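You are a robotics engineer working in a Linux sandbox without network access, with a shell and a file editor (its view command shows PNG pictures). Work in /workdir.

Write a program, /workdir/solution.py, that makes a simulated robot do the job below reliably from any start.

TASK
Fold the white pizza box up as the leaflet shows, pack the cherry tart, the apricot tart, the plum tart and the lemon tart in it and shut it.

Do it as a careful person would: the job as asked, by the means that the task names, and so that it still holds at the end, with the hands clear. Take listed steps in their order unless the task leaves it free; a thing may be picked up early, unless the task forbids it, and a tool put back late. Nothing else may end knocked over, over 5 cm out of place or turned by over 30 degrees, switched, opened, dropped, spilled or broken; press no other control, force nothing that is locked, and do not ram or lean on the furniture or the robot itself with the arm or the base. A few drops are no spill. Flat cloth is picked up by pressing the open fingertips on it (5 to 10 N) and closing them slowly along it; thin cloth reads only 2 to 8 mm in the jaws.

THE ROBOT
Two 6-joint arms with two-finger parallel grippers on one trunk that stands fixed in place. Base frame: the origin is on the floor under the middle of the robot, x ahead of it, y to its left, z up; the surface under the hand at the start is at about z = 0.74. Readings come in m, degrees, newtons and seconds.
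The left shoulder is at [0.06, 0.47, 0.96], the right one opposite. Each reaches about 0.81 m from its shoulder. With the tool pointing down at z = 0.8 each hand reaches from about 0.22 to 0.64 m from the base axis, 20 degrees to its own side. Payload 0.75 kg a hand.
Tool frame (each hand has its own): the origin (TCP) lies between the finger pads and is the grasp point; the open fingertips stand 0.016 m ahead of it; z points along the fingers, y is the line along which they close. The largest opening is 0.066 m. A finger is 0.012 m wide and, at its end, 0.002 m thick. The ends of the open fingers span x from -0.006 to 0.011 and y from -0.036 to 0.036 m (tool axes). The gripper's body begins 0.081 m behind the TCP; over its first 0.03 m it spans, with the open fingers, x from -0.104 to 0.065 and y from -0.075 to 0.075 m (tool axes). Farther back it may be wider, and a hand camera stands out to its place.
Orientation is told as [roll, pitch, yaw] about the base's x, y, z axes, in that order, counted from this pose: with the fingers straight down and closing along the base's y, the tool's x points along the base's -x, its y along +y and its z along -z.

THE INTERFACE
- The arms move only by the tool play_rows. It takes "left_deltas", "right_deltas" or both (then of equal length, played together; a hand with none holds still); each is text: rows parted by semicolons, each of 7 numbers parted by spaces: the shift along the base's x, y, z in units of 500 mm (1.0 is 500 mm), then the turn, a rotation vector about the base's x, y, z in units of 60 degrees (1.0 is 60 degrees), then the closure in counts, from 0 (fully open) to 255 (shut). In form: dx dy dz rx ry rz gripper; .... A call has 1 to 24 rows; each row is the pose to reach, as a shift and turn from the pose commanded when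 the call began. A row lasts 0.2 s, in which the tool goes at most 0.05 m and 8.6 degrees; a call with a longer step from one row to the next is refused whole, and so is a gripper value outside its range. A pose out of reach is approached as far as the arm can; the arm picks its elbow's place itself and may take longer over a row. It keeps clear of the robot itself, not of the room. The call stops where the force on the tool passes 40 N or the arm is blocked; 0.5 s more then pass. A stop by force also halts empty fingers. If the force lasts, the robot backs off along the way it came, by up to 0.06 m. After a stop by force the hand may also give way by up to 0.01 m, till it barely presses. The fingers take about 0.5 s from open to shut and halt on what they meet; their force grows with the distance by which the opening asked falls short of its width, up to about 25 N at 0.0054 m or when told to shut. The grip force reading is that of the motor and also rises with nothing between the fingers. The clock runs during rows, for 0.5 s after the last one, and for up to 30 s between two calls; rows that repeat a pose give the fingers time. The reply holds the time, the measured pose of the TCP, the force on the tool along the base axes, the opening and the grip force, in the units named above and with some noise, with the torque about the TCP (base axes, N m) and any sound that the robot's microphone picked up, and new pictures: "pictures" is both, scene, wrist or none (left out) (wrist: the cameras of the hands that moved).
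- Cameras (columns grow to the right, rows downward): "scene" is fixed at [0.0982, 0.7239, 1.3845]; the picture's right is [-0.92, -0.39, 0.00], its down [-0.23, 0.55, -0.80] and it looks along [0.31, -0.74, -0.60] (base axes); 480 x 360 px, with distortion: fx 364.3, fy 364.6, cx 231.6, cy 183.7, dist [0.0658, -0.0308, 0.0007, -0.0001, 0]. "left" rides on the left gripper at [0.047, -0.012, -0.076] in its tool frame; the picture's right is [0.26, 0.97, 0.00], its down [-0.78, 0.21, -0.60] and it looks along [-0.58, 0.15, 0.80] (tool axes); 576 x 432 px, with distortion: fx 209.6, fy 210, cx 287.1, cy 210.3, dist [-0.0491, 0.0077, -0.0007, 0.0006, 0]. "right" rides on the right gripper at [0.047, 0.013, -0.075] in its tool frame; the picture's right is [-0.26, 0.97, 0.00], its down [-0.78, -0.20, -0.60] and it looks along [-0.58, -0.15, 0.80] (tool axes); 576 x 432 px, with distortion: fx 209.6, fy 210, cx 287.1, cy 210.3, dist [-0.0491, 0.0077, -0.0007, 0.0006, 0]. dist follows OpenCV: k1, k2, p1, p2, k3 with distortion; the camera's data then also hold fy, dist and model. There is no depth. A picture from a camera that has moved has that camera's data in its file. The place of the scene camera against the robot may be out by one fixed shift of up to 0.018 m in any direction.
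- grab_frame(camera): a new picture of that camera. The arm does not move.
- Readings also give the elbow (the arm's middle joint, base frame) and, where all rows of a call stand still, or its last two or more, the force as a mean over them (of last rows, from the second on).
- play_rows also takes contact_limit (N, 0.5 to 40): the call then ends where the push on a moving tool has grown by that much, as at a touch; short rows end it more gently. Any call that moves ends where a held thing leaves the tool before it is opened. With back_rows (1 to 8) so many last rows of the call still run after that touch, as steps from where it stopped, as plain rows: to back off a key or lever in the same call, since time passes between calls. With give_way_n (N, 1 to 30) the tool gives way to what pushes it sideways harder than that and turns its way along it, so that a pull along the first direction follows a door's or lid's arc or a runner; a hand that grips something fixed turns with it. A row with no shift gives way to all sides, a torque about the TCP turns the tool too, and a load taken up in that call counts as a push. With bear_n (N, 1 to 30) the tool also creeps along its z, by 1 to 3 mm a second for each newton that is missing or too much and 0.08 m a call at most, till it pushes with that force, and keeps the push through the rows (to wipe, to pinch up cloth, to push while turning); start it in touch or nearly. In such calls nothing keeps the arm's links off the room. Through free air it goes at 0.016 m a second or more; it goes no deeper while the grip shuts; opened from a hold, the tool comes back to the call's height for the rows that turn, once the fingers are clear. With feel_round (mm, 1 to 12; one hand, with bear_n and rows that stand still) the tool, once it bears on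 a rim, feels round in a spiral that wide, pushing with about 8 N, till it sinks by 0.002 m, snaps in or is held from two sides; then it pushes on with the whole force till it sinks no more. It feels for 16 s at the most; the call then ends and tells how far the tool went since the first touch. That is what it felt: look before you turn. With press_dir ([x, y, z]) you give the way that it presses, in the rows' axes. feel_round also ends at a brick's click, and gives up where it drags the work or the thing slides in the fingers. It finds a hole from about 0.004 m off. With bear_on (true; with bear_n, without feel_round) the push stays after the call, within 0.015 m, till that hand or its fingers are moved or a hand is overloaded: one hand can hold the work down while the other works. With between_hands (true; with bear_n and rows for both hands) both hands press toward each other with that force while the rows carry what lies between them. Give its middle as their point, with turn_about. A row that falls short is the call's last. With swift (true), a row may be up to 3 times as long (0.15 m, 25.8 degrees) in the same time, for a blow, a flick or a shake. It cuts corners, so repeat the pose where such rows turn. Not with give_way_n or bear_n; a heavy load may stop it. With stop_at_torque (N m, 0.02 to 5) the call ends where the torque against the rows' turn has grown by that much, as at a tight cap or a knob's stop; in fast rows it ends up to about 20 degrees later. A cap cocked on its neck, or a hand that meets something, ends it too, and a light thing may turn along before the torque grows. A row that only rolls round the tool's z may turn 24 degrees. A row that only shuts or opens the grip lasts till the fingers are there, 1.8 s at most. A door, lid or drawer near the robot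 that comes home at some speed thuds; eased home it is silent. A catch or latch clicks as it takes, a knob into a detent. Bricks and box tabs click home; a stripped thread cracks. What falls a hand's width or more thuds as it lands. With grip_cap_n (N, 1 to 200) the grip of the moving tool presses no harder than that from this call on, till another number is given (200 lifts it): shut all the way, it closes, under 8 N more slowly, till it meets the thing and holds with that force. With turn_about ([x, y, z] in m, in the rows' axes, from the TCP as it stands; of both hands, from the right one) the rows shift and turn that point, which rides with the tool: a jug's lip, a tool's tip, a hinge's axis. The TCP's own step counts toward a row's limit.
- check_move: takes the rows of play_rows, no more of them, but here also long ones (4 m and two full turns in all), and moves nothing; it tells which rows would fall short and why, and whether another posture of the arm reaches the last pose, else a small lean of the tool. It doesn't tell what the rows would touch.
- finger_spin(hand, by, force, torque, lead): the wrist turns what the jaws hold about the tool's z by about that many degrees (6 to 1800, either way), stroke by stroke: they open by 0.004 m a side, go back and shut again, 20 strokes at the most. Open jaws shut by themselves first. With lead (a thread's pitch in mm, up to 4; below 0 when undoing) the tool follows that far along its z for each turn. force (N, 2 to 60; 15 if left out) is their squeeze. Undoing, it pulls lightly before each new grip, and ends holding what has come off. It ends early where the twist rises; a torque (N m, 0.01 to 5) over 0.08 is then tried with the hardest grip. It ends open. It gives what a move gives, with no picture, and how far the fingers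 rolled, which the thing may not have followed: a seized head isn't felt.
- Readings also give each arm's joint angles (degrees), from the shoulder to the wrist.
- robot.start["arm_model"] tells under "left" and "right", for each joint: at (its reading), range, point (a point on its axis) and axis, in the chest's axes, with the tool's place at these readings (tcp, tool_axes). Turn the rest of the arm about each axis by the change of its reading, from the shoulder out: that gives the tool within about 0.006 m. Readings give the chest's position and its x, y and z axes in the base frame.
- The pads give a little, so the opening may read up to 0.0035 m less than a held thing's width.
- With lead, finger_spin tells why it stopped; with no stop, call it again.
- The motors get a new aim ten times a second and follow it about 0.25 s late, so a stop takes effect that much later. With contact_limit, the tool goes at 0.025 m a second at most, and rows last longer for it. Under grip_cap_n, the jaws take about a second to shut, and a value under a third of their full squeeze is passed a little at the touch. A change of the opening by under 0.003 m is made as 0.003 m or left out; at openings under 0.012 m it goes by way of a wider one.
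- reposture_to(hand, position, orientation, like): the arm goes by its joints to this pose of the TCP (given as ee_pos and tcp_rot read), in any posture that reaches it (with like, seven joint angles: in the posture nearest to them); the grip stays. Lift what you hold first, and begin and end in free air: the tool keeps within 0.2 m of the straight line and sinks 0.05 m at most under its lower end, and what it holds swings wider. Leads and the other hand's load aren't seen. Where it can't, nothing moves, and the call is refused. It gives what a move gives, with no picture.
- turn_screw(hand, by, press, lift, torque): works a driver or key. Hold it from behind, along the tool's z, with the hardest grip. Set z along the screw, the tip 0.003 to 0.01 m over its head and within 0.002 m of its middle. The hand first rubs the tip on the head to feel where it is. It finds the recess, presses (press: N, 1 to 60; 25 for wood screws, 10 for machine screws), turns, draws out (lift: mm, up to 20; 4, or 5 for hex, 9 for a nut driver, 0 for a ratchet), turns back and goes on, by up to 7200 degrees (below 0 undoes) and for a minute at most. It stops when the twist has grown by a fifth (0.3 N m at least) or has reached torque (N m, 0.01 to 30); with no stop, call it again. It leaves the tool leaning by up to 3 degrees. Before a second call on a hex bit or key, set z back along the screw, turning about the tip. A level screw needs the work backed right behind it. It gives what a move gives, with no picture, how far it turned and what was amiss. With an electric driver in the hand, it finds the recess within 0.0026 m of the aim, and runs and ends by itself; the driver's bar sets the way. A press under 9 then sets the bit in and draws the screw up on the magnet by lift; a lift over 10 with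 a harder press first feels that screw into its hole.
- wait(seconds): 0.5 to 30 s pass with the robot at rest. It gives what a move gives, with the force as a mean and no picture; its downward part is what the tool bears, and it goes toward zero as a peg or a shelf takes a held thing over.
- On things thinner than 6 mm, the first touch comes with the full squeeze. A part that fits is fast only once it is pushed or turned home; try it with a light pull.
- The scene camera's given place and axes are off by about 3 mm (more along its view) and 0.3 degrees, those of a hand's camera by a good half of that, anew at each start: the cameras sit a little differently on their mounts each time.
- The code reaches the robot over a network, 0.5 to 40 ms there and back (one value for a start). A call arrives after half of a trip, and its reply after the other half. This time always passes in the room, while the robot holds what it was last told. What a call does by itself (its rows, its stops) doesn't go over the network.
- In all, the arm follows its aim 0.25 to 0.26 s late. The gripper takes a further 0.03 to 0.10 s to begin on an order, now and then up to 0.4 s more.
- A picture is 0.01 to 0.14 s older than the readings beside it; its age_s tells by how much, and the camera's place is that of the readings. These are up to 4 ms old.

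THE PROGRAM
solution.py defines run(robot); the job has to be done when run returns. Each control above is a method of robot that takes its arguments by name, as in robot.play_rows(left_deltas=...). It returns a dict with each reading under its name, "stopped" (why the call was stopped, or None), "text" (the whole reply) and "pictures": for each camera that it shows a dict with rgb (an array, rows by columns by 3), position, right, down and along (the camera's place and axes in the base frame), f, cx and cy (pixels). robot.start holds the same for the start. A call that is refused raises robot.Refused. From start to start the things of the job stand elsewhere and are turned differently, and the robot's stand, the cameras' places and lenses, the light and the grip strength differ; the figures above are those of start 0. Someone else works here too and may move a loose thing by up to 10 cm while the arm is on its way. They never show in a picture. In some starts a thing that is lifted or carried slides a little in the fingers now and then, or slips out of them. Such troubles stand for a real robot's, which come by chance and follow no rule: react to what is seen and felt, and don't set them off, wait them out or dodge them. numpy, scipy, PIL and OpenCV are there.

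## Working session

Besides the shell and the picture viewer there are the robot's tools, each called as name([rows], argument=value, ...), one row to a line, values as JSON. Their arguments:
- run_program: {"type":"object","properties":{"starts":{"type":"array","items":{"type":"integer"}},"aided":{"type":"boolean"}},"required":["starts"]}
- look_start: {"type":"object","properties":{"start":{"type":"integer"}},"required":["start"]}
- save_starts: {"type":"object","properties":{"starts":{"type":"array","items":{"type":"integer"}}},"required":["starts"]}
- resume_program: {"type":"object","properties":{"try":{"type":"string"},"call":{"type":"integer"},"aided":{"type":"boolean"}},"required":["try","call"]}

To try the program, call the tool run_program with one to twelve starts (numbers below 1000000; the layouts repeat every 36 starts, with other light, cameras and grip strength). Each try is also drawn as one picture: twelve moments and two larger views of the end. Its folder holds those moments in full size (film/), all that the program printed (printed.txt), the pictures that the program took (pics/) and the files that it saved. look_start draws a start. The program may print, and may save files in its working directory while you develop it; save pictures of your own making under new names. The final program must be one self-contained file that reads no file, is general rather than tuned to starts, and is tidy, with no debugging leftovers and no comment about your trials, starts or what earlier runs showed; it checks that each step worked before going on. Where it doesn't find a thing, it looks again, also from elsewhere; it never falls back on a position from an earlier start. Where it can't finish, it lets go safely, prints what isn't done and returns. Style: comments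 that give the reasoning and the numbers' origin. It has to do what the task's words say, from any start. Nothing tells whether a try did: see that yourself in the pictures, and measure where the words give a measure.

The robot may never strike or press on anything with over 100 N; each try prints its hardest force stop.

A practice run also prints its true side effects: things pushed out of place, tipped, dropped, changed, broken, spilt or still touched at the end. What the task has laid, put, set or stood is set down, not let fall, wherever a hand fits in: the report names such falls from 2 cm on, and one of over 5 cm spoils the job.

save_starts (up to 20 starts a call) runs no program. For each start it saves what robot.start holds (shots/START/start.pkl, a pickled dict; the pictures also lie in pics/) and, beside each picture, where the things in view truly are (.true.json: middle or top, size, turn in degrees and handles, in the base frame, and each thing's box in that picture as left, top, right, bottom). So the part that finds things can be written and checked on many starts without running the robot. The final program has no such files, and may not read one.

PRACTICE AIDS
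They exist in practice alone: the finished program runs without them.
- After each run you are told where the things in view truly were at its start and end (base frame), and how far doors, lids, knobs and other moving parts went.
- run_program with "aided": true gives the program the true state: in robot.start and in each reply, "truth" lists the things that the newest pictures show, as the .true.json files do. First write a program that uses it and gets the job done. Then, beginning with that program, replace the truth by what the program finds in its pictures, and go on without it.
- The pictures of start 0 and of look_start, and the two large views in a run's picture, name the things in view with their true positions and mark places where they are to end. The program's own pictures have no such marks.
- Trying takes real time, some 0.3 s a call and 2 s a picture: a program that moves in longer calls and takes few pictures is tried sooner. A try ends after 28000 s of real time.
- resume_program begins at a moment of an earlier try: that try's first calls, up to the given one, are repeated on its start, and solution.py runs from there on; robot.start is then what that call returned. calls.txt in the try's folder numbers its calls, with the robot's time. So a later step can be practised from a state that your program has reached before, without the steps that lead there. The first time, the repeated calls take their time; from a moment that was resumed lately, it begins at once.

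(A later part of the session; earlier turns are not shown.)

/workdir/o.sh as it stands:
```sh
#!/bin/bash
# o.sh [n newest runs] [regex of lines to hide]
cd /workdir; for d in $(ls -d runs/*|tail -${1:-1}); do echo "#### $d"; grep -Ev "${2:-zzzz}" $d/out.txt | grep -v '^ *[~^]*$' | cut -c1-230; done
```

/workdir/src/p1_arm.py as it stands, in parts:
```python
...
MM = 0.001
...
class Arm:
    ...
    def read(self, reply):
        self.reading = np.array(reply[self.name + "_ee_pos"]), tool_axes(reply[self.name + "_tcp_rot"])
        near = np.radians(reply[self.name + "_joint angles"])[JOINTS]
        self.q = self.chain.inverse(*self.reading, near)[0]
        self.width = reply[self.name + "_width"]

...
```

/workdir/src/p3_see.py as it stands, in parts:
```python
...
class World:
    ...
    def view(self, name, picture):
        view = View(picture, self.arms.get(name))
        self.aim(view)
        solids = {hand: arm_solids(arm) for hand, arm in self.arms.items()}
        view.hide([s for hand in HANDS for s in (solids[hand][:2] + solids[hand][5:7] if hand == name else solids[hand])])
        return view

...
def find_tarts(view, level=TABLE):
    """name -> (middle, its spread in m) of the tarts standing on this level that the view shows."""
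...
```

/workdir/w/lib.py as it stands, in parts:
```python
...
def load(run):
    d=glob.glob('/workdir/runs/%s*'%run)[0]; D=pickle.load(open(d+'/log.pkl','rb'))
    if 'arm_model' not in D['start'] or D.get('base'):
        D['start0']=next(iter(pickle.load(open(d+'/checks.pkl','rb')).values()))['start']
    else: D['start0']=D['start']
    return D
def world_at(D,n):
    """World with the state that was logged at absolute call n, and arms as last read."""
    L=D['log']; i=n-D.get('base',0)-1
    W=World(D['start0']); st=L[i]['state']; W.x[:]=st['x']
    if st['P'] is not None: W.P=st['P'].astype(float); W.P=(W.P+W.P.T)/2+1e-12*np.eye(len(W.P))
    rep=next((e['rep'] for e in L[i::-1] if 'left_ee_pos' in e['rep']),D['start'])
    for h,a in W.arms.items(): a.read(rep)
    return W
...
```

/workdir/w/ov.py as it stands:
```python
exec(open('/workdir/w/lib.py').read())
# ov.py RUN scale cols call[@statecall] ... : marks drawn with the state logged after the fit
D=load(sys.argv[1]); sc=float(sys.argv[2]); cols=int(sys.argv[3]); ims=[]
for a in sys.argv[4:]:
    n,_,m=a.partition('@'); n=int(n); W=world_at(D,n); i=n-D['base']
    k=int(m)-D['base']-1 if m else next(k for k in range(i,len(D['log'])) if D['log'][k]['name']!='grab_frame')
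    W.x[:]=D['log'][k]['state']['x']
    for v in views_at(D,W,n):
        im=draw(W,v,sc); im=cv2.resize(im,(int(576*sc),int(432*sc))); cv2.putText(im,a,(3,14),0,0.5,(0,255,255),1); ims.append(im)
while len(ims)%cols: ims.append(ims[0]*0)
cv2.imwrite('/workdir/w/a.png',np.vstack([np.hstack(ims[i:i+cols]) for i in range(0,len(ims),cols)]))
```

```bash
cd /workdir; ./o.sh 2 | cut -c1-200
```

```text
#### runs/097_start7
== STEP 0 finding the blank call 0 t0 real 0 level 0.0 0.0
0    srl q0.17 box 472 -156 6.8 err 6.2 -164.3 -177.2 play 0.04
0    srl q0.80 box 462 9 183.9 err -4.3 0.6 -0.1 play 0.05
== STEP 1 learning how the arms stand call 0 t0 real 2 level 0.0 0.0
7   calibrate/observe slr q0.69 box 462 9 183.9 err -3.9 1.4 -0.1 play 0.09
10   calibrate/observe rl q0.80 box 463 9 183.9 err -2.8 1.2 -0.1 play 0.08
   tips right True [ 0.2  0.5 -0.1] -> [2.2 2.3 0.9]
   tips left True [-0.4 -0.1 -0.2] -> [-1.1 -0.3  0.2]
== STEP 2 placing the blank call 10 t10 real 10 level 0.0 0.0
While placing the blank: the cherry tart has been moved.
30   <module>/find_box_again slr q0.74 box 461 9 183.9 err -5.1 1.4 -0.1 play 0.07
30   <module>/find_box_again slr q0.78 box 461 10 183.9 err -5.4 1.5 -0.1 play 0.07
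While placing the blank: the cherry tart has been moved.
47   <module>/find_box_again slr q0.81 box 460 10 183.9 err -5.6 1.5 -0.1 play 0.04
47   <module>/find_box_again slr q0.81 box 460 10 183.9 err -5.5 1.6 -0.1 play 0.04
While placing the blank: the cherry tart has been moved.
64   <module>/find_box_again slr q0.83 box 460 9 184.0 err -5.5 1.5 -0.0 play 0.05
64   <module>/find_box_again slr q0.83 box 461 10 184.0 err -5.5 1.5 -0.0 play 0.05
While placing the blank: the cherry tart has been moved.
GAVE UP
#### runs/097_start8
== STEP 0 finding the blank call 0 t0 real 0 level 0.0 0.0
0    srl q0.69 box 416 -122 -1.7 err 6.3 2.9 0.3 play 0.08
0    srl q0.19 box 412 36 179.6 err 1.8 161.2 -178.4 play 0.08
== STEP 1 learning how the arms stand call 0 t0 real 2 level 0.0 0.0
7   calibrate/observe slr q0.75 box 411 -119 -1.8 err 0.6 5.9 0.2 play 0.16
10   calibrate/observe lr q0.75 box 411 -119 -2.0 err 0.9 6.1 0.0 play 0.15
   tips left True [0.3 0.1 0. ] -> [ 1.2  2.  -3.5]
   tips right True [-0.5 -0.  -0.6] -> [ 1.   1.  -3.1]
== STEP 2 placing the blank call 10 t10 real 10 level 0.0 0.0
30   centre/observe lr q0.83 box 410 -118 -2.0 err -0.2 6.8 0.0 play 0.12
37   centre/observe slr q0.79 box 397 -61 -4.5 err -0.8 7.5 0.5 play 0.14
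42   centre/observe lr q0.68 box 398 -61 -4.5 err -0.4 8.0 0.5 play 0.06
49   centre/observe slr q0.76 box 391 -53 -5.8 err -1.7 7.2 0.2 play 0.19
== STEP 3 raising the sides call 49 t59 real 39 level 0.0 0.0
55   measure/observe rr q0.48 box 391 -52 -5.9 err -2.1 8.0 0.1 play 0.15
55   measure/observe rr q0.53 box 391 -52 -5.8 err -2.5 8.2 0.2 play 0.14
70   measure/observe rr q0.61 box 388 -51 -6.5 err -2.2 7.6 0.5 side+=23.4~1(23.3) play 0.17
85   measure/observe rr q0.57 box 386 -51 -6.7 err -1.8 8.0 0.3 side+=37.0~1(37.9) play 0.21
92 STOPPED ['set_to', 'stand_up'] stopped in row 11 (right hand): the force on the tool passed its limit at 40 N (the readings are from after th
While bending the side+: stopped in row 11 (right hand): the force on the tool passed its limit at 40 N (the readings are from after the stop); the commanded pose is now the measured one.
100   measure/observe rr q0.66 box 383 -48 -7.6 err -1.7 6.7 0.4 side+=68.1~1(68.2) play 0.16
110   measure/observe rr q0.60 box 386 -47 -7.6 err -1.8 7.5 0.4 side+=76.5~0(76.8) play 0.14
== STEP 4 raising the sides call 111 t172 real 96 level 0.0 0.6
116   measure/observe rr q0.67 box 384 -49 -7.4 err -3.7 6.1 0.6 play 0.17
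117 TEXT ['bite', 'seat'] right hand out of reach, approached as far as the arm can: row 5 (row 5: the arm would meet the robot's body; short by 0.003 m and 0.0 degrees)
While bending the side-: a row fell short.
125   measure/observe rr q0.65 box 385 -49 -7.3 err -3.4 6.4 0.7 play 0.10
129 TEXT ['set_to', 'bite'] right hand out of reach, approached as far as the arm can: row 1 (row 1: the arm would meet the robot's body; short by 0.018 m and 2.0 degrees)
While bending the side-: a row fell short.
137   measure/observe rr q0.68 box 387 -47 -7.3 err -4.4 5.8 0.7 side-=1.0~1(0.1) play 0.14
141 TEXT ['set_to', 'bite'] right hand out of reach, approached as far as the arm can: row 1 (row 1: the arm would meet the robot's body; short by 0.01 m and 1.0 degrees)
While bending the side-: a row fell short.
149   measure/observe rr q0.69 box 391 -45 -7.0 err -4.3 5.9 0.0 side-=0.1~1(0.2) play 0.11
153 TEXT ['set_to', 'bite'] right hand out of reach, approached as far as the arm can: row 3 (row 3: the arm would meet the robot's body; short by 0.006 m and 1.0 degrees)
While bending the side-: a row fell short.
161   measure/observe rr q0.69 box 395 -43 -7.0 err -4.3 6.4 0.0 side-=0.2~1(0.2) play 0.14
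176   measure/observe rr q0.69 box 397 -41 -7.2 err -3.7 5.9 0.8 side-=20.7~1(23.0) play 0.12
191   measure/observe rr q0.70 box 398 -39 -7.6 err -3.8 6.6 0.4 side-=37.5~1(39.0) play 0.16
203   measure/observe rr q0.52 box 402 -40 -7.0 err -3.4 6.9 0.0 side-=66.8~0(67.8) play 0.18
213   measure/observe rr q0.53 box 400 -44 -7.0 err -3.1 6.3 1.0 side-=75.4~0(76.6) play 0.13
== STEP 5 folding the back ears in call 214 t338 real 201 level 0.0 1.2
222   fold_ears/observe lr q0.72 box 403 -43 -7.6 err -1.2 4.6 -0.6 play 0.20
226   swing_ear/observe l q0.54 box 402 -44 -8.0 err -2.9 4.3 -1.0 be-=74.3~1(74.0) play 0.18
230   swing_ear/observe l q0.77 box 404 -44 -7.5 err -0.7 4.0 -0.5 be+=73.2~1(73.0) play 0.21
== STEP 6 folding the front ears in call 231 t366 real 225 level 0.0 1.2
240   fold_ears/observe lr q0.54 box 405 -41 -7.4 err -0.8 5.6 -0.4 play 0.12
244   swing_ear/observe r q0.48 box 406 -41 -7.6 err 1.0 5.6 -0.6 fe-=76.0~1(75.0) play 0.12
244   swing_ear/observe r q0.48 box 406 -41 -7.6 err 1.1 5.5 -0.6 fe-=76.1~1(75.0) play 0.12
248   swing_ear/observe r q0.49 box 407 -41 -7.6 err 2.2 6.1 -0.6 fe+=75.7~1(75.4) play 0.11
248   swing_ear/observe r q0.45 box 407 -41 -7.7 err 2.4 6.1 -0.7 fe+=75.7~1(75.4) play 0.11
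== STEP 7 folding and locking the front wall call 249 t398 real 254 level 0.0 1.2
254   measure/observe rr q0.58 box 406 -40 -7.5 err 0.5 7.2 -0.5 play 0.16
269   measure/observe rr q0.62 box 406 -39 -7.4 err 0.9 7.0 -0.4 inner=10.0~1(12.4) play 0.20
284   measure/observe rr q0.60 box 406 -39 -7.4 err 0.8 7.3 -0.4 inner=18.1~1(21.3) play 0.21
289   crease_top/observe r q0.35 box 406 -38 -7.3 err 0.8 8.2 -0.3 play 0.28
289   crease_top/observe r q0.33 box 406 -38 -7.3 err 1.1 8.4 -0.3 play 0.26
While folding and locking the front wall: the box is not where it was.
303   <module>/find_box_again slr q0.73 box 404 -40 -7.2 err -0.8 6.0 -0.2 play 0.12
303   <module>/find_box_again slr q0.70 box 404 -40 -7.2 err -1.1 5.6 -0.2 play 0.11
311   crease_top/observe r q0.40 box 405 -40 -7.1 err -0.4 6.3 -0.1 play 0.23
311   crease_top/observe r q0.39 box 405 -39 -7.1 err -0.2 7.0 -0.1 play 0.26
324   fold_front/observe lr q0.79 box 406 -41 -7.2 err -0.2 4.5 -0.2 front=16.9~1(24.4) top=73.6~3(53.4) inner=5.4~4(16.6) play 0.17
339 STOPPED ['fold_front', 'roll_over'] stopped in row 3 (right hand): the held thing left the tool; the commanded pose is now the measured one
While folding and locking the front wall: stopped in row 3 (right hand): the held thing left the tool; the commanded pose is now the measured one.
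342 STOPPED ['withdraw', 'rise'] stopped in row 4 (right hand): the held thing left the tool; the commanded pose is now the measured one
While letting go: stopped in row 4 (right hand): the held thing left the tool; the commanded pose is now the measured one.
353   <module>/find_box_again slr q0.74 box 409 -48 -7.3 err 0.8 7.0 0.7 front=51.2~2(49.6) top=63.1~4(56.4) inner=21.0~4(28.2) side+=71.3~1(?77.1) play 0.24
353   <module>/find_box_again slr q0.76 box 409 -50 -7.2 err 1.3 5.0 0.8 front=53.1~2(49.6) top=63.6~4(56.4) inner=17.2~4(28.2) side+=71.3~1(?77.1) play 0.27
371 STOPPED ['fold_front', 'roll_over'] stopped in row 4 (right hand): the held thing left the tool; the commanded pose is now the measured one
While folding and locking the front wall: stopped in row 4 (right hand): the held thing left the tool; the commanded pose is now the measured one.
385   <module>/find_box_again slr q0.79 box 408 -55 -7.7 err 0.3 5.7 0.3 front=51.4~1(51.6) top=65.5~4(53.0) inner=17.5~4(28.1) side+=71.2~1(?77.1) play 0.11
385   <module>/find_box_again slr q0.79 box 409 -56 -7.6 err 0.8 4.8 0.4 front=54.6~2(51.6) top=61.3~4(53.0) inner=18.7~4(28.1) side+=71.4~1(?77.1) play 0.18
While folding and locking the front wall: the hem is not folded between the fingers.
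GAVE UP
```

```bash
cd /workdir && python3 w/tips.py 097_start8 r 324-343 | cut -c1-220; sed -n 1,30p w/tips.py
```

```text
325 fly  r (   0.7 -193.9 118.3) (   0.6 -170.0 122.3) w24.2 z[ 0 10] F[12 12 -3] miss[  2.1 -30.9  19.5] L1.4 
326 roll_over  r (   0.7 -196.3 113.2) (   0.5 -134.3 135.8) w66.0 z[ 0 20] F[ 0 -1 -1] miss[0.6 0.3 1.8] L1.4 
327 roll_over  r (   0.5 -206.8  46.9) (   0.4 -175.9 105.2) w66.0 z[ 0 62] F[-4 -1  1] miss[ 0.4 -0.3  1.5] L1.4 
328 roll_over  r (   0.6 -133.3  10.7) (   0.8 -102.4  69.0) w66.0 z[ 0 62] F[ 3  1 -4] miss[ 0.7  1.3 -0.7] L1.4 
329 roll_over  r (   1.8 -117.7  36.5) (   1.9  -86.9  94.9) w66.0 z[ 0 62] F[ 3 -1 -7] miss[ 1.8 -0.  -0.6] L1.4 
330 roll_over  r (   1.3 -110.4  40.6) (   1.3  -79.5  98.9) w66.0 z[ 0 62] F[-1 -4 -3] miss[ 2.8 -0.1 -0.3] L1.4 
331 roll_over  r (   0.0 -102.7  43.0) (  -0.1  -72.0 101.4) w66.0 z[ 0 62] F[-2 -5 -1] miss[2.5 2.  0.8] L1.4 
332 roll_over  r (  -1.5 -103.6  41.8) (  -1.5  -70.5  76.1) w47.7 z[ 0 46] F[ 4  0 -5] miss[1.  2.3 0.7] L1.4 
333 roll_over  r (  -1.4 -102.3  42.5) (  -1.3  -60.0  65.3) w48.0 z[ 0 28] F[4 4 3] miss[0.2 3.7 2.1] L1.4 
334 roll_over  r (  -2.0  -98.3  46.3) (  -2.0  -54.8  50.0) w43.7 z[0 5] F[-6 -4  6] miss[-1.3  5.8  5.3] L1.4 
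335 roll_over  r (   0.2 -102.2  42.8) (  -0.0  -64.8  70.9) w46.8 z[ 0 37] F[ 6  3 -2] miss[-0.4  2.5  1.1] L1.4 
336 roll_over  r (  -0.4 -103.5  38.4) (  -0.4  -59.8  40.4) w43.7 z[0 3] F[-1 -1  0] miss[-0.8  0.3 -3.1] L1.4 
337 roll_over  r (  -2.2 -103.2  25.8) (  -2.3  -65.1  25.5) w38.1 z[-1 -1] F[-1  0  0] miss[-2.9 -3.3 -6. ] L1.4 
338 roll_over  r (  -0.8  -98.4  18.3) (  -0.8  -65.9  18.1) w32.5 z[0 0] F[-2 -1  2] miss[-2.6 -1.2 -5.1] L1.4 
339 roll_over  r (  -0.6  -96.6  11.9) (  -0.7  -70.9  11.8) w25.7 z[-1  0] F[1 3 2] miss[-2.8 -0.1 -5.8] L1.4 stopped in row 3 (right hand):
340 withdraw  r (  -1.3  -97.5  18.1) (  -1.5  -55.7  18.6) w41.8 z[0 1] F[ 7 14 -1] miss[-0.8  7.1  3.5] L1.4 
341 withdraw  r (  -3.0 -102.4  51.4) (  -2.9  -58.4  51.1) w44.0 z[-1  0] F[ 1  2 -8] miss[-2.7  3.1 -8.6] L1.4 
342 rise  r (  -1.9  -95.0 117.3) (  -1.7  -53.3 117.7) w41.8 z[-1  1] F[2 2 0] miss[1.1 6.2 6.1] L1.4 stopped in row 4 (right hand):
343 withdraw  r (   0.5 -101.9 120.2) (   0.8  -43.9 121.0) w58.0 z[0 1] F[ 0 -2 -2] miss[2.5 1.2 0.1] L1.4 
exec(open('/workdir/w/lib.py').read())
# tips.py RUN hand a-b ... : fingertips in the box frame as believed
D=load(sys.argv[1]); hs=[h for h in HANDS if h[0] in sys.argv[2]]
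for a in sys.argv[3:]:
    lo,_,hi=a.partition('-')
    for n in range(int(lo),int(hi or lo)+1):
        if n-D['base']>len(D['log']): break
        e=D['log'][n-D['base']-1]
        if 'left_ee_pos' not in e['rep']: continue
        W=world_at(D,n); txt=''
        for h in hs:
            if len(hs)>1 and h+'_deltas' not in e['args'] and e['args'].get('hand')!=h: continue
            arm=W.arms[h]; p,R=arm.tip_pose(); B=W.box_axes(); g=arm.tip_pose(e['state']['goal'][h])[0]
            f=lambda v:'(%6.1f %6.1f %5.1f)'%tuple(v)
            txt+=' %s %s %s w%.1f z%s F%s miss%s L%.1f'%(h[0],f(W.local(p-R[:,1]*arm.width/2)),f(W.local(p+R[:,1]*arm.width/2)),arm.width/MM,np.round(np.degrees(np.arcsin((B.T@R[:,2])[:2]))).astype(int),np.round(B.T@e['rep'][h+'_wrist_force']).astype(int),np.round(B.T@(p-g)/MM,1),e['state']['level'][h])
        print(n,e['tag'].split('/')[-1],txt,(e['rep'].get('stopped') or '')[:30])
```

View /workdir/runs/097_start8/film.png

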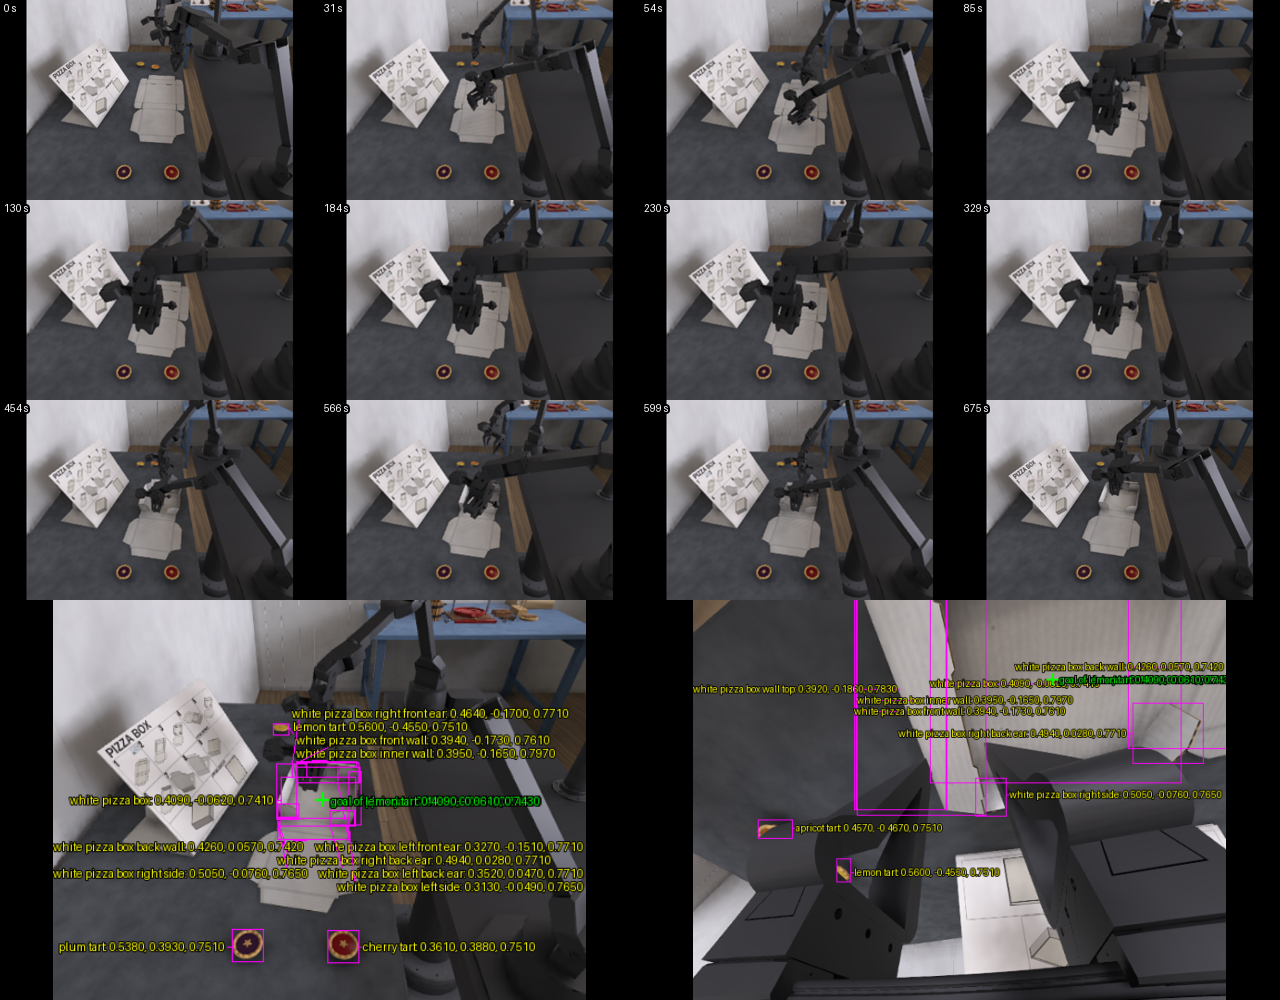

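```bash
cd /workdir; python3 - <<'EOF'
exec(open('/workdir/w/lib.py').read())
D=load('097_start8')
for n in (339,342,371,92):
    e=D['log'][n-1]; print(n,e['rep']['text'][:900].replace('\n',' | ')); print(e['args'])
EOF
```

```text
339 time: 549.5 | left_ee_pos: [0.421, 0.0014, 0.7642] | left_tcp_rot: [-33.1, 5.7, -1.8] | left_wrist_force: [-6.5, 5.9, 2.6] | left_moment: [-0.14, -0.29, 0.19] | left_width: 0.0 | left_finger_force: 24.6 | left_joint angles: [43.4, 52.4, 0.0, 71.1, 41.2, 44.9, 16.4] | left_elbow: [0.2591, 0.2822, 1.0959] | right_ee_pos: [0.3986, -0.1224, 0.7647] | right_tcp_rot: [-1.8, -3.4, -2.5] | right_wrist_force: [1.4, 2.4, 1.7] | right_moment: [-0.24, 0.19, 0.01] | right_width: 0.0257 | right_finger_force: 0.7 | right_joint angles: [47.3, 41.4, 0.0, 85.8, -4.7, 52.1, 52.6] | right_elbow: [0.2251, -0.2911, 1.1449] | right joints allow a turn about the tool's z of: [120.0, -220.0] | chest position: [-0.0001, 0.0002, 0.9601] | chest axes: [[1.0, 0.0, 0.0002], [0.0, 1.0, -0.0001], [-0.0002, 0.0001, 1.0]] | stops so far: 1, the hardest at 40 N | stopped in row 3 (right hand): the held thing left the tool; the commanded pose is now the measured o
{'right_deltas': '-0.007532 -0.014540 -0.033482 -0.020528 0.019554 0.003008 137; -0.008062 -0.017763 -0.038065 -0.020284 0.019949 0.003523 150; -0.008062 -0.017763 -0.038065 -0.020284 0.019949 0.003523 150; 0.000152 -0.005119 -0.011554 0.000283 0.000682 0.001118 150'}
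342 time: 554.4 | left_ee_pos: [0.4235, -0.0021, 0.7752] | left_tcp_rot: [-33.8, 4.7, -2.0] | left_wrist_force: [-8.1, 8.0, -0.4] | left_moment: [-0.14, -0.23, 0.23] | left_width: 0.0 | left_finger_force: 24.2 | left_joint angles: [43.5, 51.4, 0.0, 70.8, 41.0, 44.8, 16.4] | left_elbow: [0.2571, 0.2831, 1.101] | right_ee_pos: [0.3996, -0.1144, 0.8708] | right_tcp_rot: [-1.2, -3.9, -4.0] | right_wrist_force: [2.4, 1.6, -0.1] | right_moment: [-0.08, 0.11, -0.01] | right_width: 0.0418 | right_finger_force: 0.0 | right_joint angles: [47.8, 31.8, 0.0, 80.4, -4.1, 66.4, 53.4] | right_elbow: [0.1999, -0.3149, 1.184] | right joints allow a turn about the tool's z of: [120.0, -220.0] | chest position: [-0.0, 0.0001, 0.9601] | chest axes: [[1.0, 0.0, 0.0], [0.0, 1.0, 0.0], [0.0, 0.0, 1.0]] | stops so far: 1, the hardest at 40 N | stopped in row 4 (right hand): the held thing left the tool; the commanded pose is now the measured one
{'right_deltas': '0.001088 0.011378 0.079527 0.022284 -0.016177 -0.010138 94; -0.002773 0.011917 0.131573 0.022017 -0.015188 -0.016737 94; -0.002773 0.011917 0.131573 0.022017 -0.015188 -0.016737 94; -0.005443 0.003255 0.103878 -0.001073 0.001401 -0.013230 94'}
371 time: 605.1 | left_ee_pos: [0.4269, -0.0089, 0.7643] | left_tcp_rot: [-33.2, 5.7, -1.7] | left_wrist_force: [-5.8, 5.5, 2.6] | left_moment: [-0.18, -0.32, 0.2] | left_width: 0.0 | left_finger_force: 24.2 | left_joint angles: [43.7, 54.5, 0.0, 66.7, 39.9, 46.2, 18.5] | left_elbow: [0.2621, 0.277, 1.0858] | right_ee_pos: [0.4028, -0.133, 0.7682] | right_tcp_rot: [-2.5, -3.2, -2.7] | right_wrist_force: [-2.8, -1.9, -0.4] | right_moment: [0.38, -0.18, -0.06] | right_width: 0.0338 | right_finger_force: 0.8 | right_joint angles: [46.2, 40.7, 0.0, 86.4, -5.1, 52.9, 52.0] | right_elbow: [0.227, -0.2959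, 1.148] | right joints allow a turn about the tool's z of: [120.0, -220.0] | chest position: [-0.0001, 0.0002, 0.9601] | chest axes: [[1.0, 0.0, 0.0001], [0.0, 1.0, -0.0001], [-0.0001, 0.0001, 1.0]] | stops so far: 1, the hardest at 40 N | stopped in row 4 (right hand): the held thing left the tool; the commanded pose is now the measured 
{'right_deltas': '0.000735 -0.001371 -0.024579 -0.008203 0.008252 0.001517 117; 0.003199 -0.001044 -0.029267 -0.007064 0.007372 0.002764 117; -0.006255 -0.013872 -0.043817 -0.019342 0.019694 0.003923 127; -0.006255 -0.013872 -0.043817 -0.019342 0.019694 0.003923 127; 0.001612 -0.002109 -0.016787 0.000384 0.000699 0.001233 127'}
92 time: 141.1 | left_ee_pos: [0.4345, 0.425, 1.0265] | left_tcp_rot: [-4.9, 0.5, -2.1] | left_wrist_force: [1.6, 0.2, 1.5] | left_moment: [0.04, 0.35, -0.03] | left_width: 0.0 | left_finger_force: 24.1 | left_joint angles: [4.3, 3.8, 0.0, 91.8, 4.9, 84.7, 1.6] | left_elbow: [0.139, 0.4641, 1.2551] | right_ee_pos: [0.4744, -0.1357, 0.758] | right_tcp_rot: [-5.4, 2.1, 87.3] | right_wrist_force: [13.0, 12.3, -0.8] | right_moment: [-0.11, 0.22, -0.08] | right_width: 0.0223 | right_finger_force: 2.9 | right_joint angles: [40.9, 49.2, 0.0, 71.7, -6.3, 56.8, -43.2] | right_elbow: [0.261, -0.296, 1.111] | right joints allow a turn about the tool's z of: [210.0, -130.0] | chest position: [-0.0001, 0.0001, 0.9601] | chest axes: [[1.0, 0.0, 0.0001], [0.0, 1.0, 0.0], [-0.0001, 0.0, 1.0]] | stops so far: 1, the hardest at 40 N | stopped in row 11 (right hand): the force on the tool passed its limit at 40 N (the readings are from after the stop
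{'right_deltas': '0.014847 0.006095 0.027651 0.026885 0.075527 -0.005926 255; 0.020726 0.002153 0.031321 0.028646 0.161068 -0.009170 255; 0.026895 -0.002453 0.034158 0.029548 0.247002 -0.013430 255; 0.027744 -0.015946 0.016760 0.011053 0.346502 -0.025550 255; 0.025987 -0.027839 -0.007778 -0.004583 0.451966 -0.034553 255; 0.030532 -0.032058 -0.008234 -0.002498 0.543204 -0.040191 255; 0.034938 -0.035962 -0.009220 0.000291 0.634569 -0.045777 255; 0.039191 -0.039548 -0.010705 0.003731 0.725910 -0.051476 255; 0.043234 -0.042792 -0.012677 0.007801 0.817190 -0.057433 255; 0.063282 -0.028542 0.048247 0.039535 0.775088 -0.042239 162; 0.069351 -0.025872 0.062620 0.045262 0.764527 -0.038791 162; 0.075287 -0.023335 0.077113 0.050966 0.753913 -0.035390 162; 0.077364 -0.024790 0.095790 0.050197 0.752745 -0.036802 162; 0.079420 -0.026246 0.114465 0.049488 0.751595 -0.038302 162; 0.081453 -0.027699 0.133138 0.048842 0.750468 -0.039888 162; 0.083461 -0.029150 0.151808 0.048264 0.749365 -0.041560 162; 0.085375 -0.030515 0.170469 0.047977 0.748456 -0.043327 162; 0.087126 -0.031711 0.189114 0.048197 0.747908 -0.045171 162; 0.087126 -0.031711 0.189114 0.048197 0.747908 -0.045171 162; 0.076462 -0.032314 0.160006 0.035936 0.769978 -0.050483 162'}
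```

```bash
cd /workdir && cat w/lib.py | head -50; python3 - <<'EOF'
exec(open('/workdir/w/lib.py').read())
D=load('097_start7')
for n in range(10,31):
    e=D['log'][n-1]; r=e['rep']
    s=''
    if r.get('pictures'):
        W=world_at(D,n)
        for c,p in r['pictures'].items():
            v=W.view(c,p); s+=c+' '+str({k:(np.round(m/MM),round(sp/MM,1)) for k,(m,sp) in find_tarts(v).items()})
    print(n,e['name'],e['tag'],r.get('left_ee_pos'),s)
EOF
```

```text
import glob,pickle,json,time,sys
src=''.join(open(f).read() for f in sorted(glob.glob('/workdir/src/p[1-6]_*.py')))
exec(compile(src,'parts','exec'))
np.set_printoptions(precision=2, suppress=True, linewidth=200)
def shot(s):
    S=pickle.load(open(f'/workdir/shots/{s}/start.pkl','rb')); T={}
    for f in glob.glob(f'/workdir/shots/{s}/pics/*.true.json'):
        for t in json.load(open(f))['things']: T[t['name']]=t
    return S,T
def load(run):
    d=glob.glob('/workdir/runs/%s*'%run)[0]; D=pickle.load(open(d+'/log.pkl','rb'))
    if 'arm_model' not in D['start'] or D.get('base'):
        D['start0']=next(iter(pickle.load(open(d+'/checks.pkl','rb')).values()))['start']
    else: D['start0']=D['start']
    return D
def world_at(D,n):
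    """World with the state that was logged at absolute call n, and arms as last read."""
    L=D['log']; i=n-D.get('base',0)-1
    W=World(D['start0']); st=L[i]['state']; W.x[:]=st['x']
    if st['P'] is not None: W.P=st['P'].astype(float); W.P=(W.P+W.P.T)/2+1e-12*np.eye(len(W.P))
    rep=next((e['rep'] for e in L[i::-1] if 'left_ee_pos' in e['rep']),D['start'])
    for h,a in W.arms.items(): a.read(rep)
    return W
def views_at(D,W,*ns):
    return [W.view(k,p) for n in ns for k,p in D['log'][n-D.get('base',0)-1]['rep']['pictures'].items()]
def draw(W,v,sc=2,frames=None):
    im=(255*(np.clip(v.rgb,0,255)/255)**0.75).astype(np.uint8)[:,:,::-1]; im=cv2.resize(im,None,fx=sc,fy=sc,interpolation=cv2.INTER_CUBIC)
    m=W.marks_in(v,frames or W.frames(),np.ones(len(MARK_PANEL),bool))
    for p,c,b,s in zip(m['pixels'],m['clear'],m['band'],m['sure']):
        cv2.circle(im,tuple(np.round((p+0.5)*sc-0.5).astype(int)),1,(0,255,0) if c else (0,128,255) if b else (255,0,255) if s else (255,128,0),-1)
    return im
10 grab_frame calibrate/observe None left {}
11 play_rows fly/rise [0.456, 0.1219, 0.8669] 
12 reposture_to pick/fly [0.5112, 0.2791, 0.8929] 
13 play_rows clear_space/pick [0.5184, 0.2772, 0.8622] 
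14 grab_frame clear_space/pick None left {'plum': (array([535., 279.]), np.float64(5.4))}
15 play_rows find_tart/rise [0.5166, 0.277, 0.9891] 
16 reposture_to look_down/fly [0.487, 0.4166, 0.9885] 
17 play_rows find_tart/look_down [0.4863, 0.4178, 0.9875] 
18 grab_frame pick/find_tart None left {'plum': (array([534., 279.]), np.float64(9.3))}
19 grab_frame pick/find_tart None scene {'cherry': (array([534., 272.]), np.float64(14.0)), 'apricot': (array([ 301., -549.]), np.float64(6.8))}
20 play_rows let_go/withdraw [0.4867, 0.4177, 0.9909] 
21 play_rows let_go/withdraw [0.4866, 0.4176, 0.9908] 
22 play_rows let_go/withdraw [0.4865, 0.4175, 0.9907] 
23 reposture_to look_down/fly [0.4327, 0.214, 0.9565] 
24 play_rows find_box_again/look_down [0.4325, 0.2129, 0.9567] 
25 play_rows find_box_again/rise [0.4324, 0.2129, 0.9566] 
26 reposture_to look_down/fly [0.4323, 0.2128, 0.9566] 
27 play_rows find_box_again/look_down [0.4322, 0.2128, 0.9567] 
28 grab_frame <module>/find_box_again None scene {'cherry': (array([534., 272.]), np.float64(14.0)), 'apricot': (array([ 301., -549.]), np.float64(6.8))}
29 grab_frame <module>/find_box_again None left {'plum': (array([534., 278.]), np.float64(8.6))}
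30 grab_frame <module>/find_box_again None right {}
```

```bash
cd /workdir && python3 - <<'EOF'
exec(open('/workdir/w/lib.py').read())
D=load('097_start7')
ims=[]
for n in (18,19,29):
    p=list(D['log'][n-1]['rep']['pictures'].values())[0]; W=world_at(D,n); c=list(D['log'][n-1]['rep']['pictures'])[0]
    v=W.view(c,p); im=p['rgb'][:,:,::-1].copy(); im[v.hidden>0]=im[v.hidden>0]*0.6+[60,0,0]
    ims.append(cv2.resize(im,(576,432)))
ims.append(cv2.resize(D['start']['pictures']['scene']['rgb'][:,:,::-1],(576,432)))
cv2.imwrite('w/a.png',np.vstack([np.hstack(ims[:2]),np.hstack(ims[2:])]))
EOF
```

```text
(no output)
```

View /workdir/w/a.png

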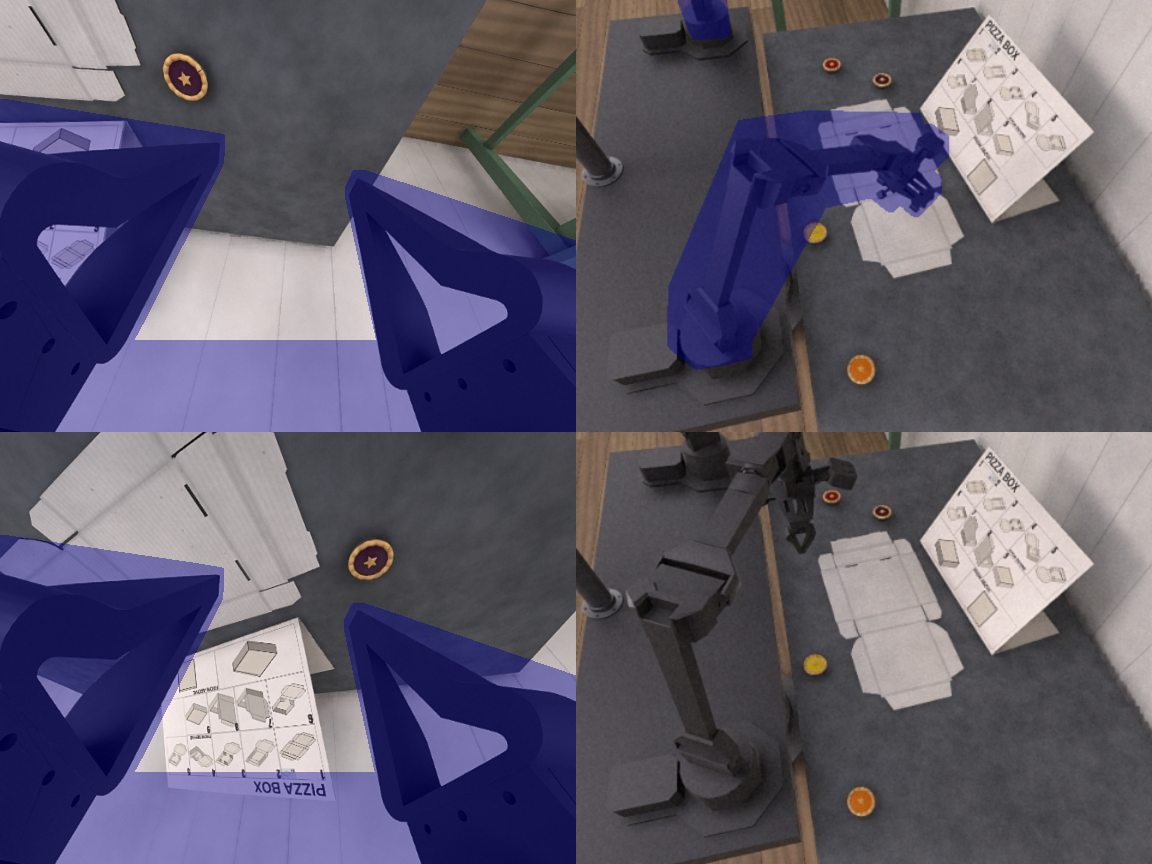

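```bash
cd /workdir && python3 w/ov.py 097_start8 1 2 289 311 322 323 | tail -3
```

```text
(no output)
```

View /workdir/w/a.png

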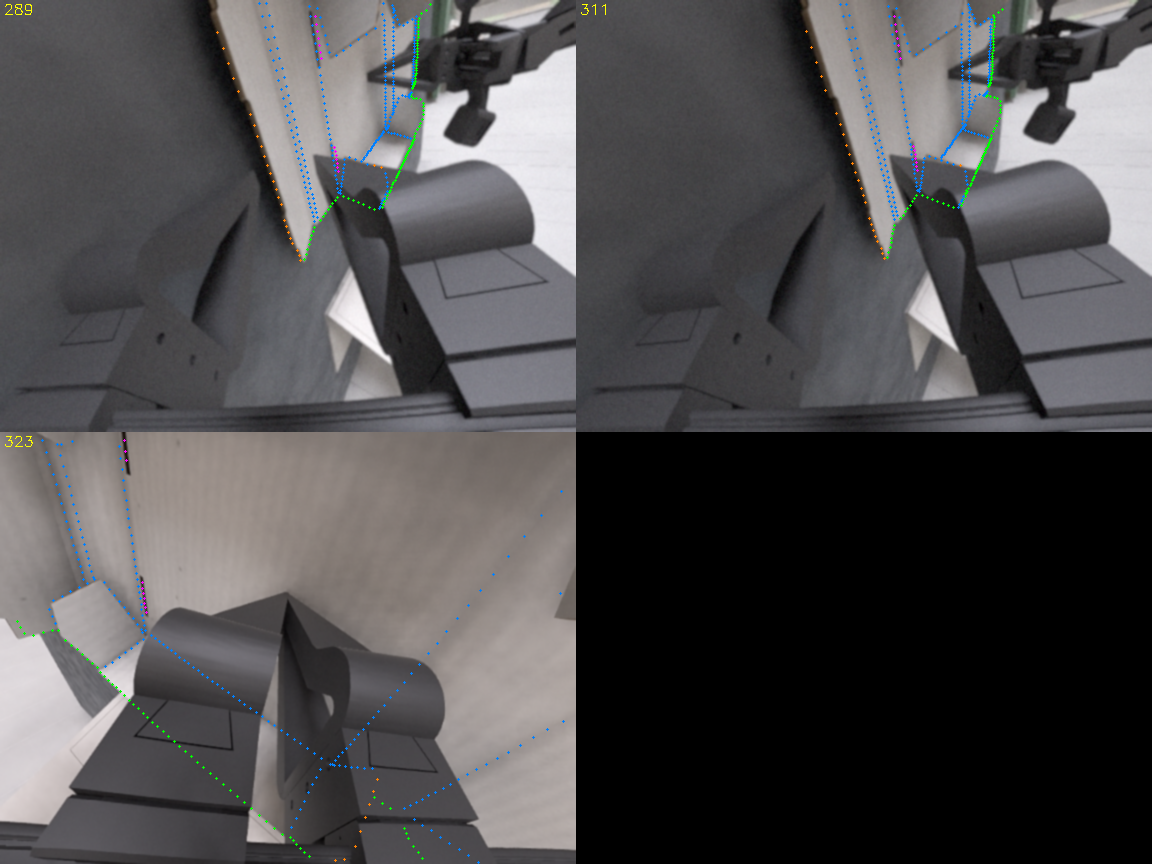

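```bash
cd /workdir && python3 - <<'EOF'
exec(open('/workdir/w/lib.py').read())
D=load('097_start8')
for n in [117,126,127,128,129,138,139,140,141,150,151,152,153,162,163,164,165,166,167,168,169]:
    e=D['log'][n-1]; r=e['rep']
    if 'right_ee_pos' not in r: continue
    t=[l for l in r['text'].split('\n') if 'reach' in l]
    print(n,e['tag'],r['right_ee_pos'],r['right_tcp_rot'],r['right_joint angles'],r['right_elbow'],t[0][60:] if t else '')
EOF
```

```text
117 bite/seat [0.2596, -0.0957, 0.7698] [-5.8, 0.6, 87.6] [64.5, 31.8, 0.0, 104.0, -8.3, 42.8, -17.1] [0.15, -0.2819, 1.1839] ow 5 (row 5: the arm would meet the robot's body; short by 0.003 m and 0.0 degrees)
126 bite/seat [0.2616, -0.0976, 0.7664] [-6.1, 0.2, 87.7] [64.3, 31.9, 0.0, 104.7, -8.6, 41.5, -17.2] [0.1509, -0.282, 1.183] 
127 bite/seat [0.261, -0.0972, 0.7562] [-5.9, 0.5, 87.2] [64.3, 33.5, 0.0, 104.3, -8.6, 40.7, -16.4] [0.1529, -0.2759, 1.1771] 
128 bite/seat [0.2609, -0.0956, 0.7565] [-5.9, 0.0, 87.6] [64.4, 33.4, 0.0, 104.4, -8.5, 40.2, -16.9] [0.153, -0.276, 1.1779] 
129 set_to/bite [0.2609, -0.0956, 0.7565] [-5.9, 0.0, 87.6] [64.4, 33.4, 0.0, 104.4, -8.5, 40.2, -16.9] [0.153, -0.276, 1.1779] ow 1 (row 1: the arm would meet the robot's body; short by 0.018 m and 2.0 degrees)
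138 bite/seat [0.2635, -0.0954, 0.7663] [-6.1, 0.0, 87.8] [64.1, 32.2, 0.0, 104.1, -8.4, 41.6, -17.5] [0.1522, -0.281, 1.1818] 
139 bite/seat [0.2625, -0.0967, 0.7564] [-5.9, 0.5, 87.3] [64.2, 33.6, 0.0, 104.0, -8.7, 40.8, -16.7] [0.1541, -0.2761, 1.177] 
140 bite/seat [0.2626, -0.0951, 0.7569] [-5.9, 0.2, 87.5] [64.2, 33.6, 0.0, 103.9, -8.5, 40.6, -17.0] [0.1541, -0.2761, 1.177] 
141 set_to/bite [0.2625, -0.0948, 0.7566] [-6.0, 0.2, 87.5] [64.2, 33.7, 0.0, 103.9, -8.6, 40.6, -16.8] [0.1541, -0.2761, 1.177] ow 1 (row 1: the arm would meet the robot's body; short by 0.01 m and 1.0 degrees)
150 bite/seat [0.2679, -0.0924, 0.7668] [-6.1, 0.1, 87.9] [63.7, 32.8, 0.0, 102.8, -8.3, 42.3, -18.1] [0.154, -0.279, 1.1799] 
151 bite/seat [0.2674, -0.0933, 0.7562] [-6.0, 0.4, 87.4] [63.8, 34.3, 0.0, 102.8, -8.6, 41.3, -17.4] [0.156, -0.2741, 1.1741] 
152 bite/seat [0.2676, -0.0923, 0.7566] [-6.0, 0.2, 87.8] [63.8, 34.2, 0.0, 102.8, -8.6, 41.1, -17.7] [0.156, -0.2741, 1.1741] 
153 set_to/bite [0.2675, -0.0918, 0.7562] [-6.2, 0.0, 87.7] [63.9, 34.2, 0.0, 102.9, -8.7, 40.7, -17.4] [0.156, -0.274, 1.1751] ow 3 (row 3: the arm would meet the robot's body; short by 0.006 m and 1.0 degrees)
162 bite/seat [0.2697, -0.0901, 0.7671] [-6.1, 0.4, 88.3] [63.7, 33.2, 0.0, 101.9, -8.4, 43.1, -18.6] [0.1549, -0.2779, 1.1781] 
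163 bite/seat [0.2693, -0.0914, 0.7563] [-5.8, 0.7, 87.7] [63.6, 34.7, 0.0, 101.8, -8.3, 42.1, -18.0] [0.1581, -0.2729, 1.173] 
164 bite/seat [0.2708, -0.0906, 0.7567] [-5.8, 0.3, 87.9] [63.4, 34.7, 0.0, 101.8, -8.2, 41.8, -18.5] [0.1581, -0.2729, 1.173] 
165 set_to/bite [0.2706, -0.0903, 0.7563] [-6.0, 0.3, 87.8] [63.5, 34.7, 0.0, 101.8, -8.5, 41.6, -18.1] [0.1581, -0.2729, 1.173] 
166 set_to/bite [0.2707, -0.0903, 0.7563] [-6.0, 0.2, 87.8] [63.5, 34.7, 0.0, 101.9, -8.5, 41.5, -18.1] [0.1581, -0.2729, 1.173] 
167 set_to/bite [0.2763, -0.0955, 0.7587] [6.7, 0.5, 87.4] [57.4, 36.9, 0.0, 96.7, 7.2, 50.4, -34.8] [0.1831, -0.2781, 1.164] 
168 set_to/bite [0.2801, -0.0994, 0.7595] [16.7, 1.1, 87.2] [53.2, 40.4, 0.0, 91.2, 15.3, 59.7, -42.9] [0.203, -0.2781, 1.15] 
169 set_to/bite [0.2907, -0.1047, 0.759] [47.8, 2.1, 86.7] [43.7, 57.0, 0.0, 70.0, 31.6, 90.8, -52.8] [0.2649, -0.2741, 1.0739] 
```

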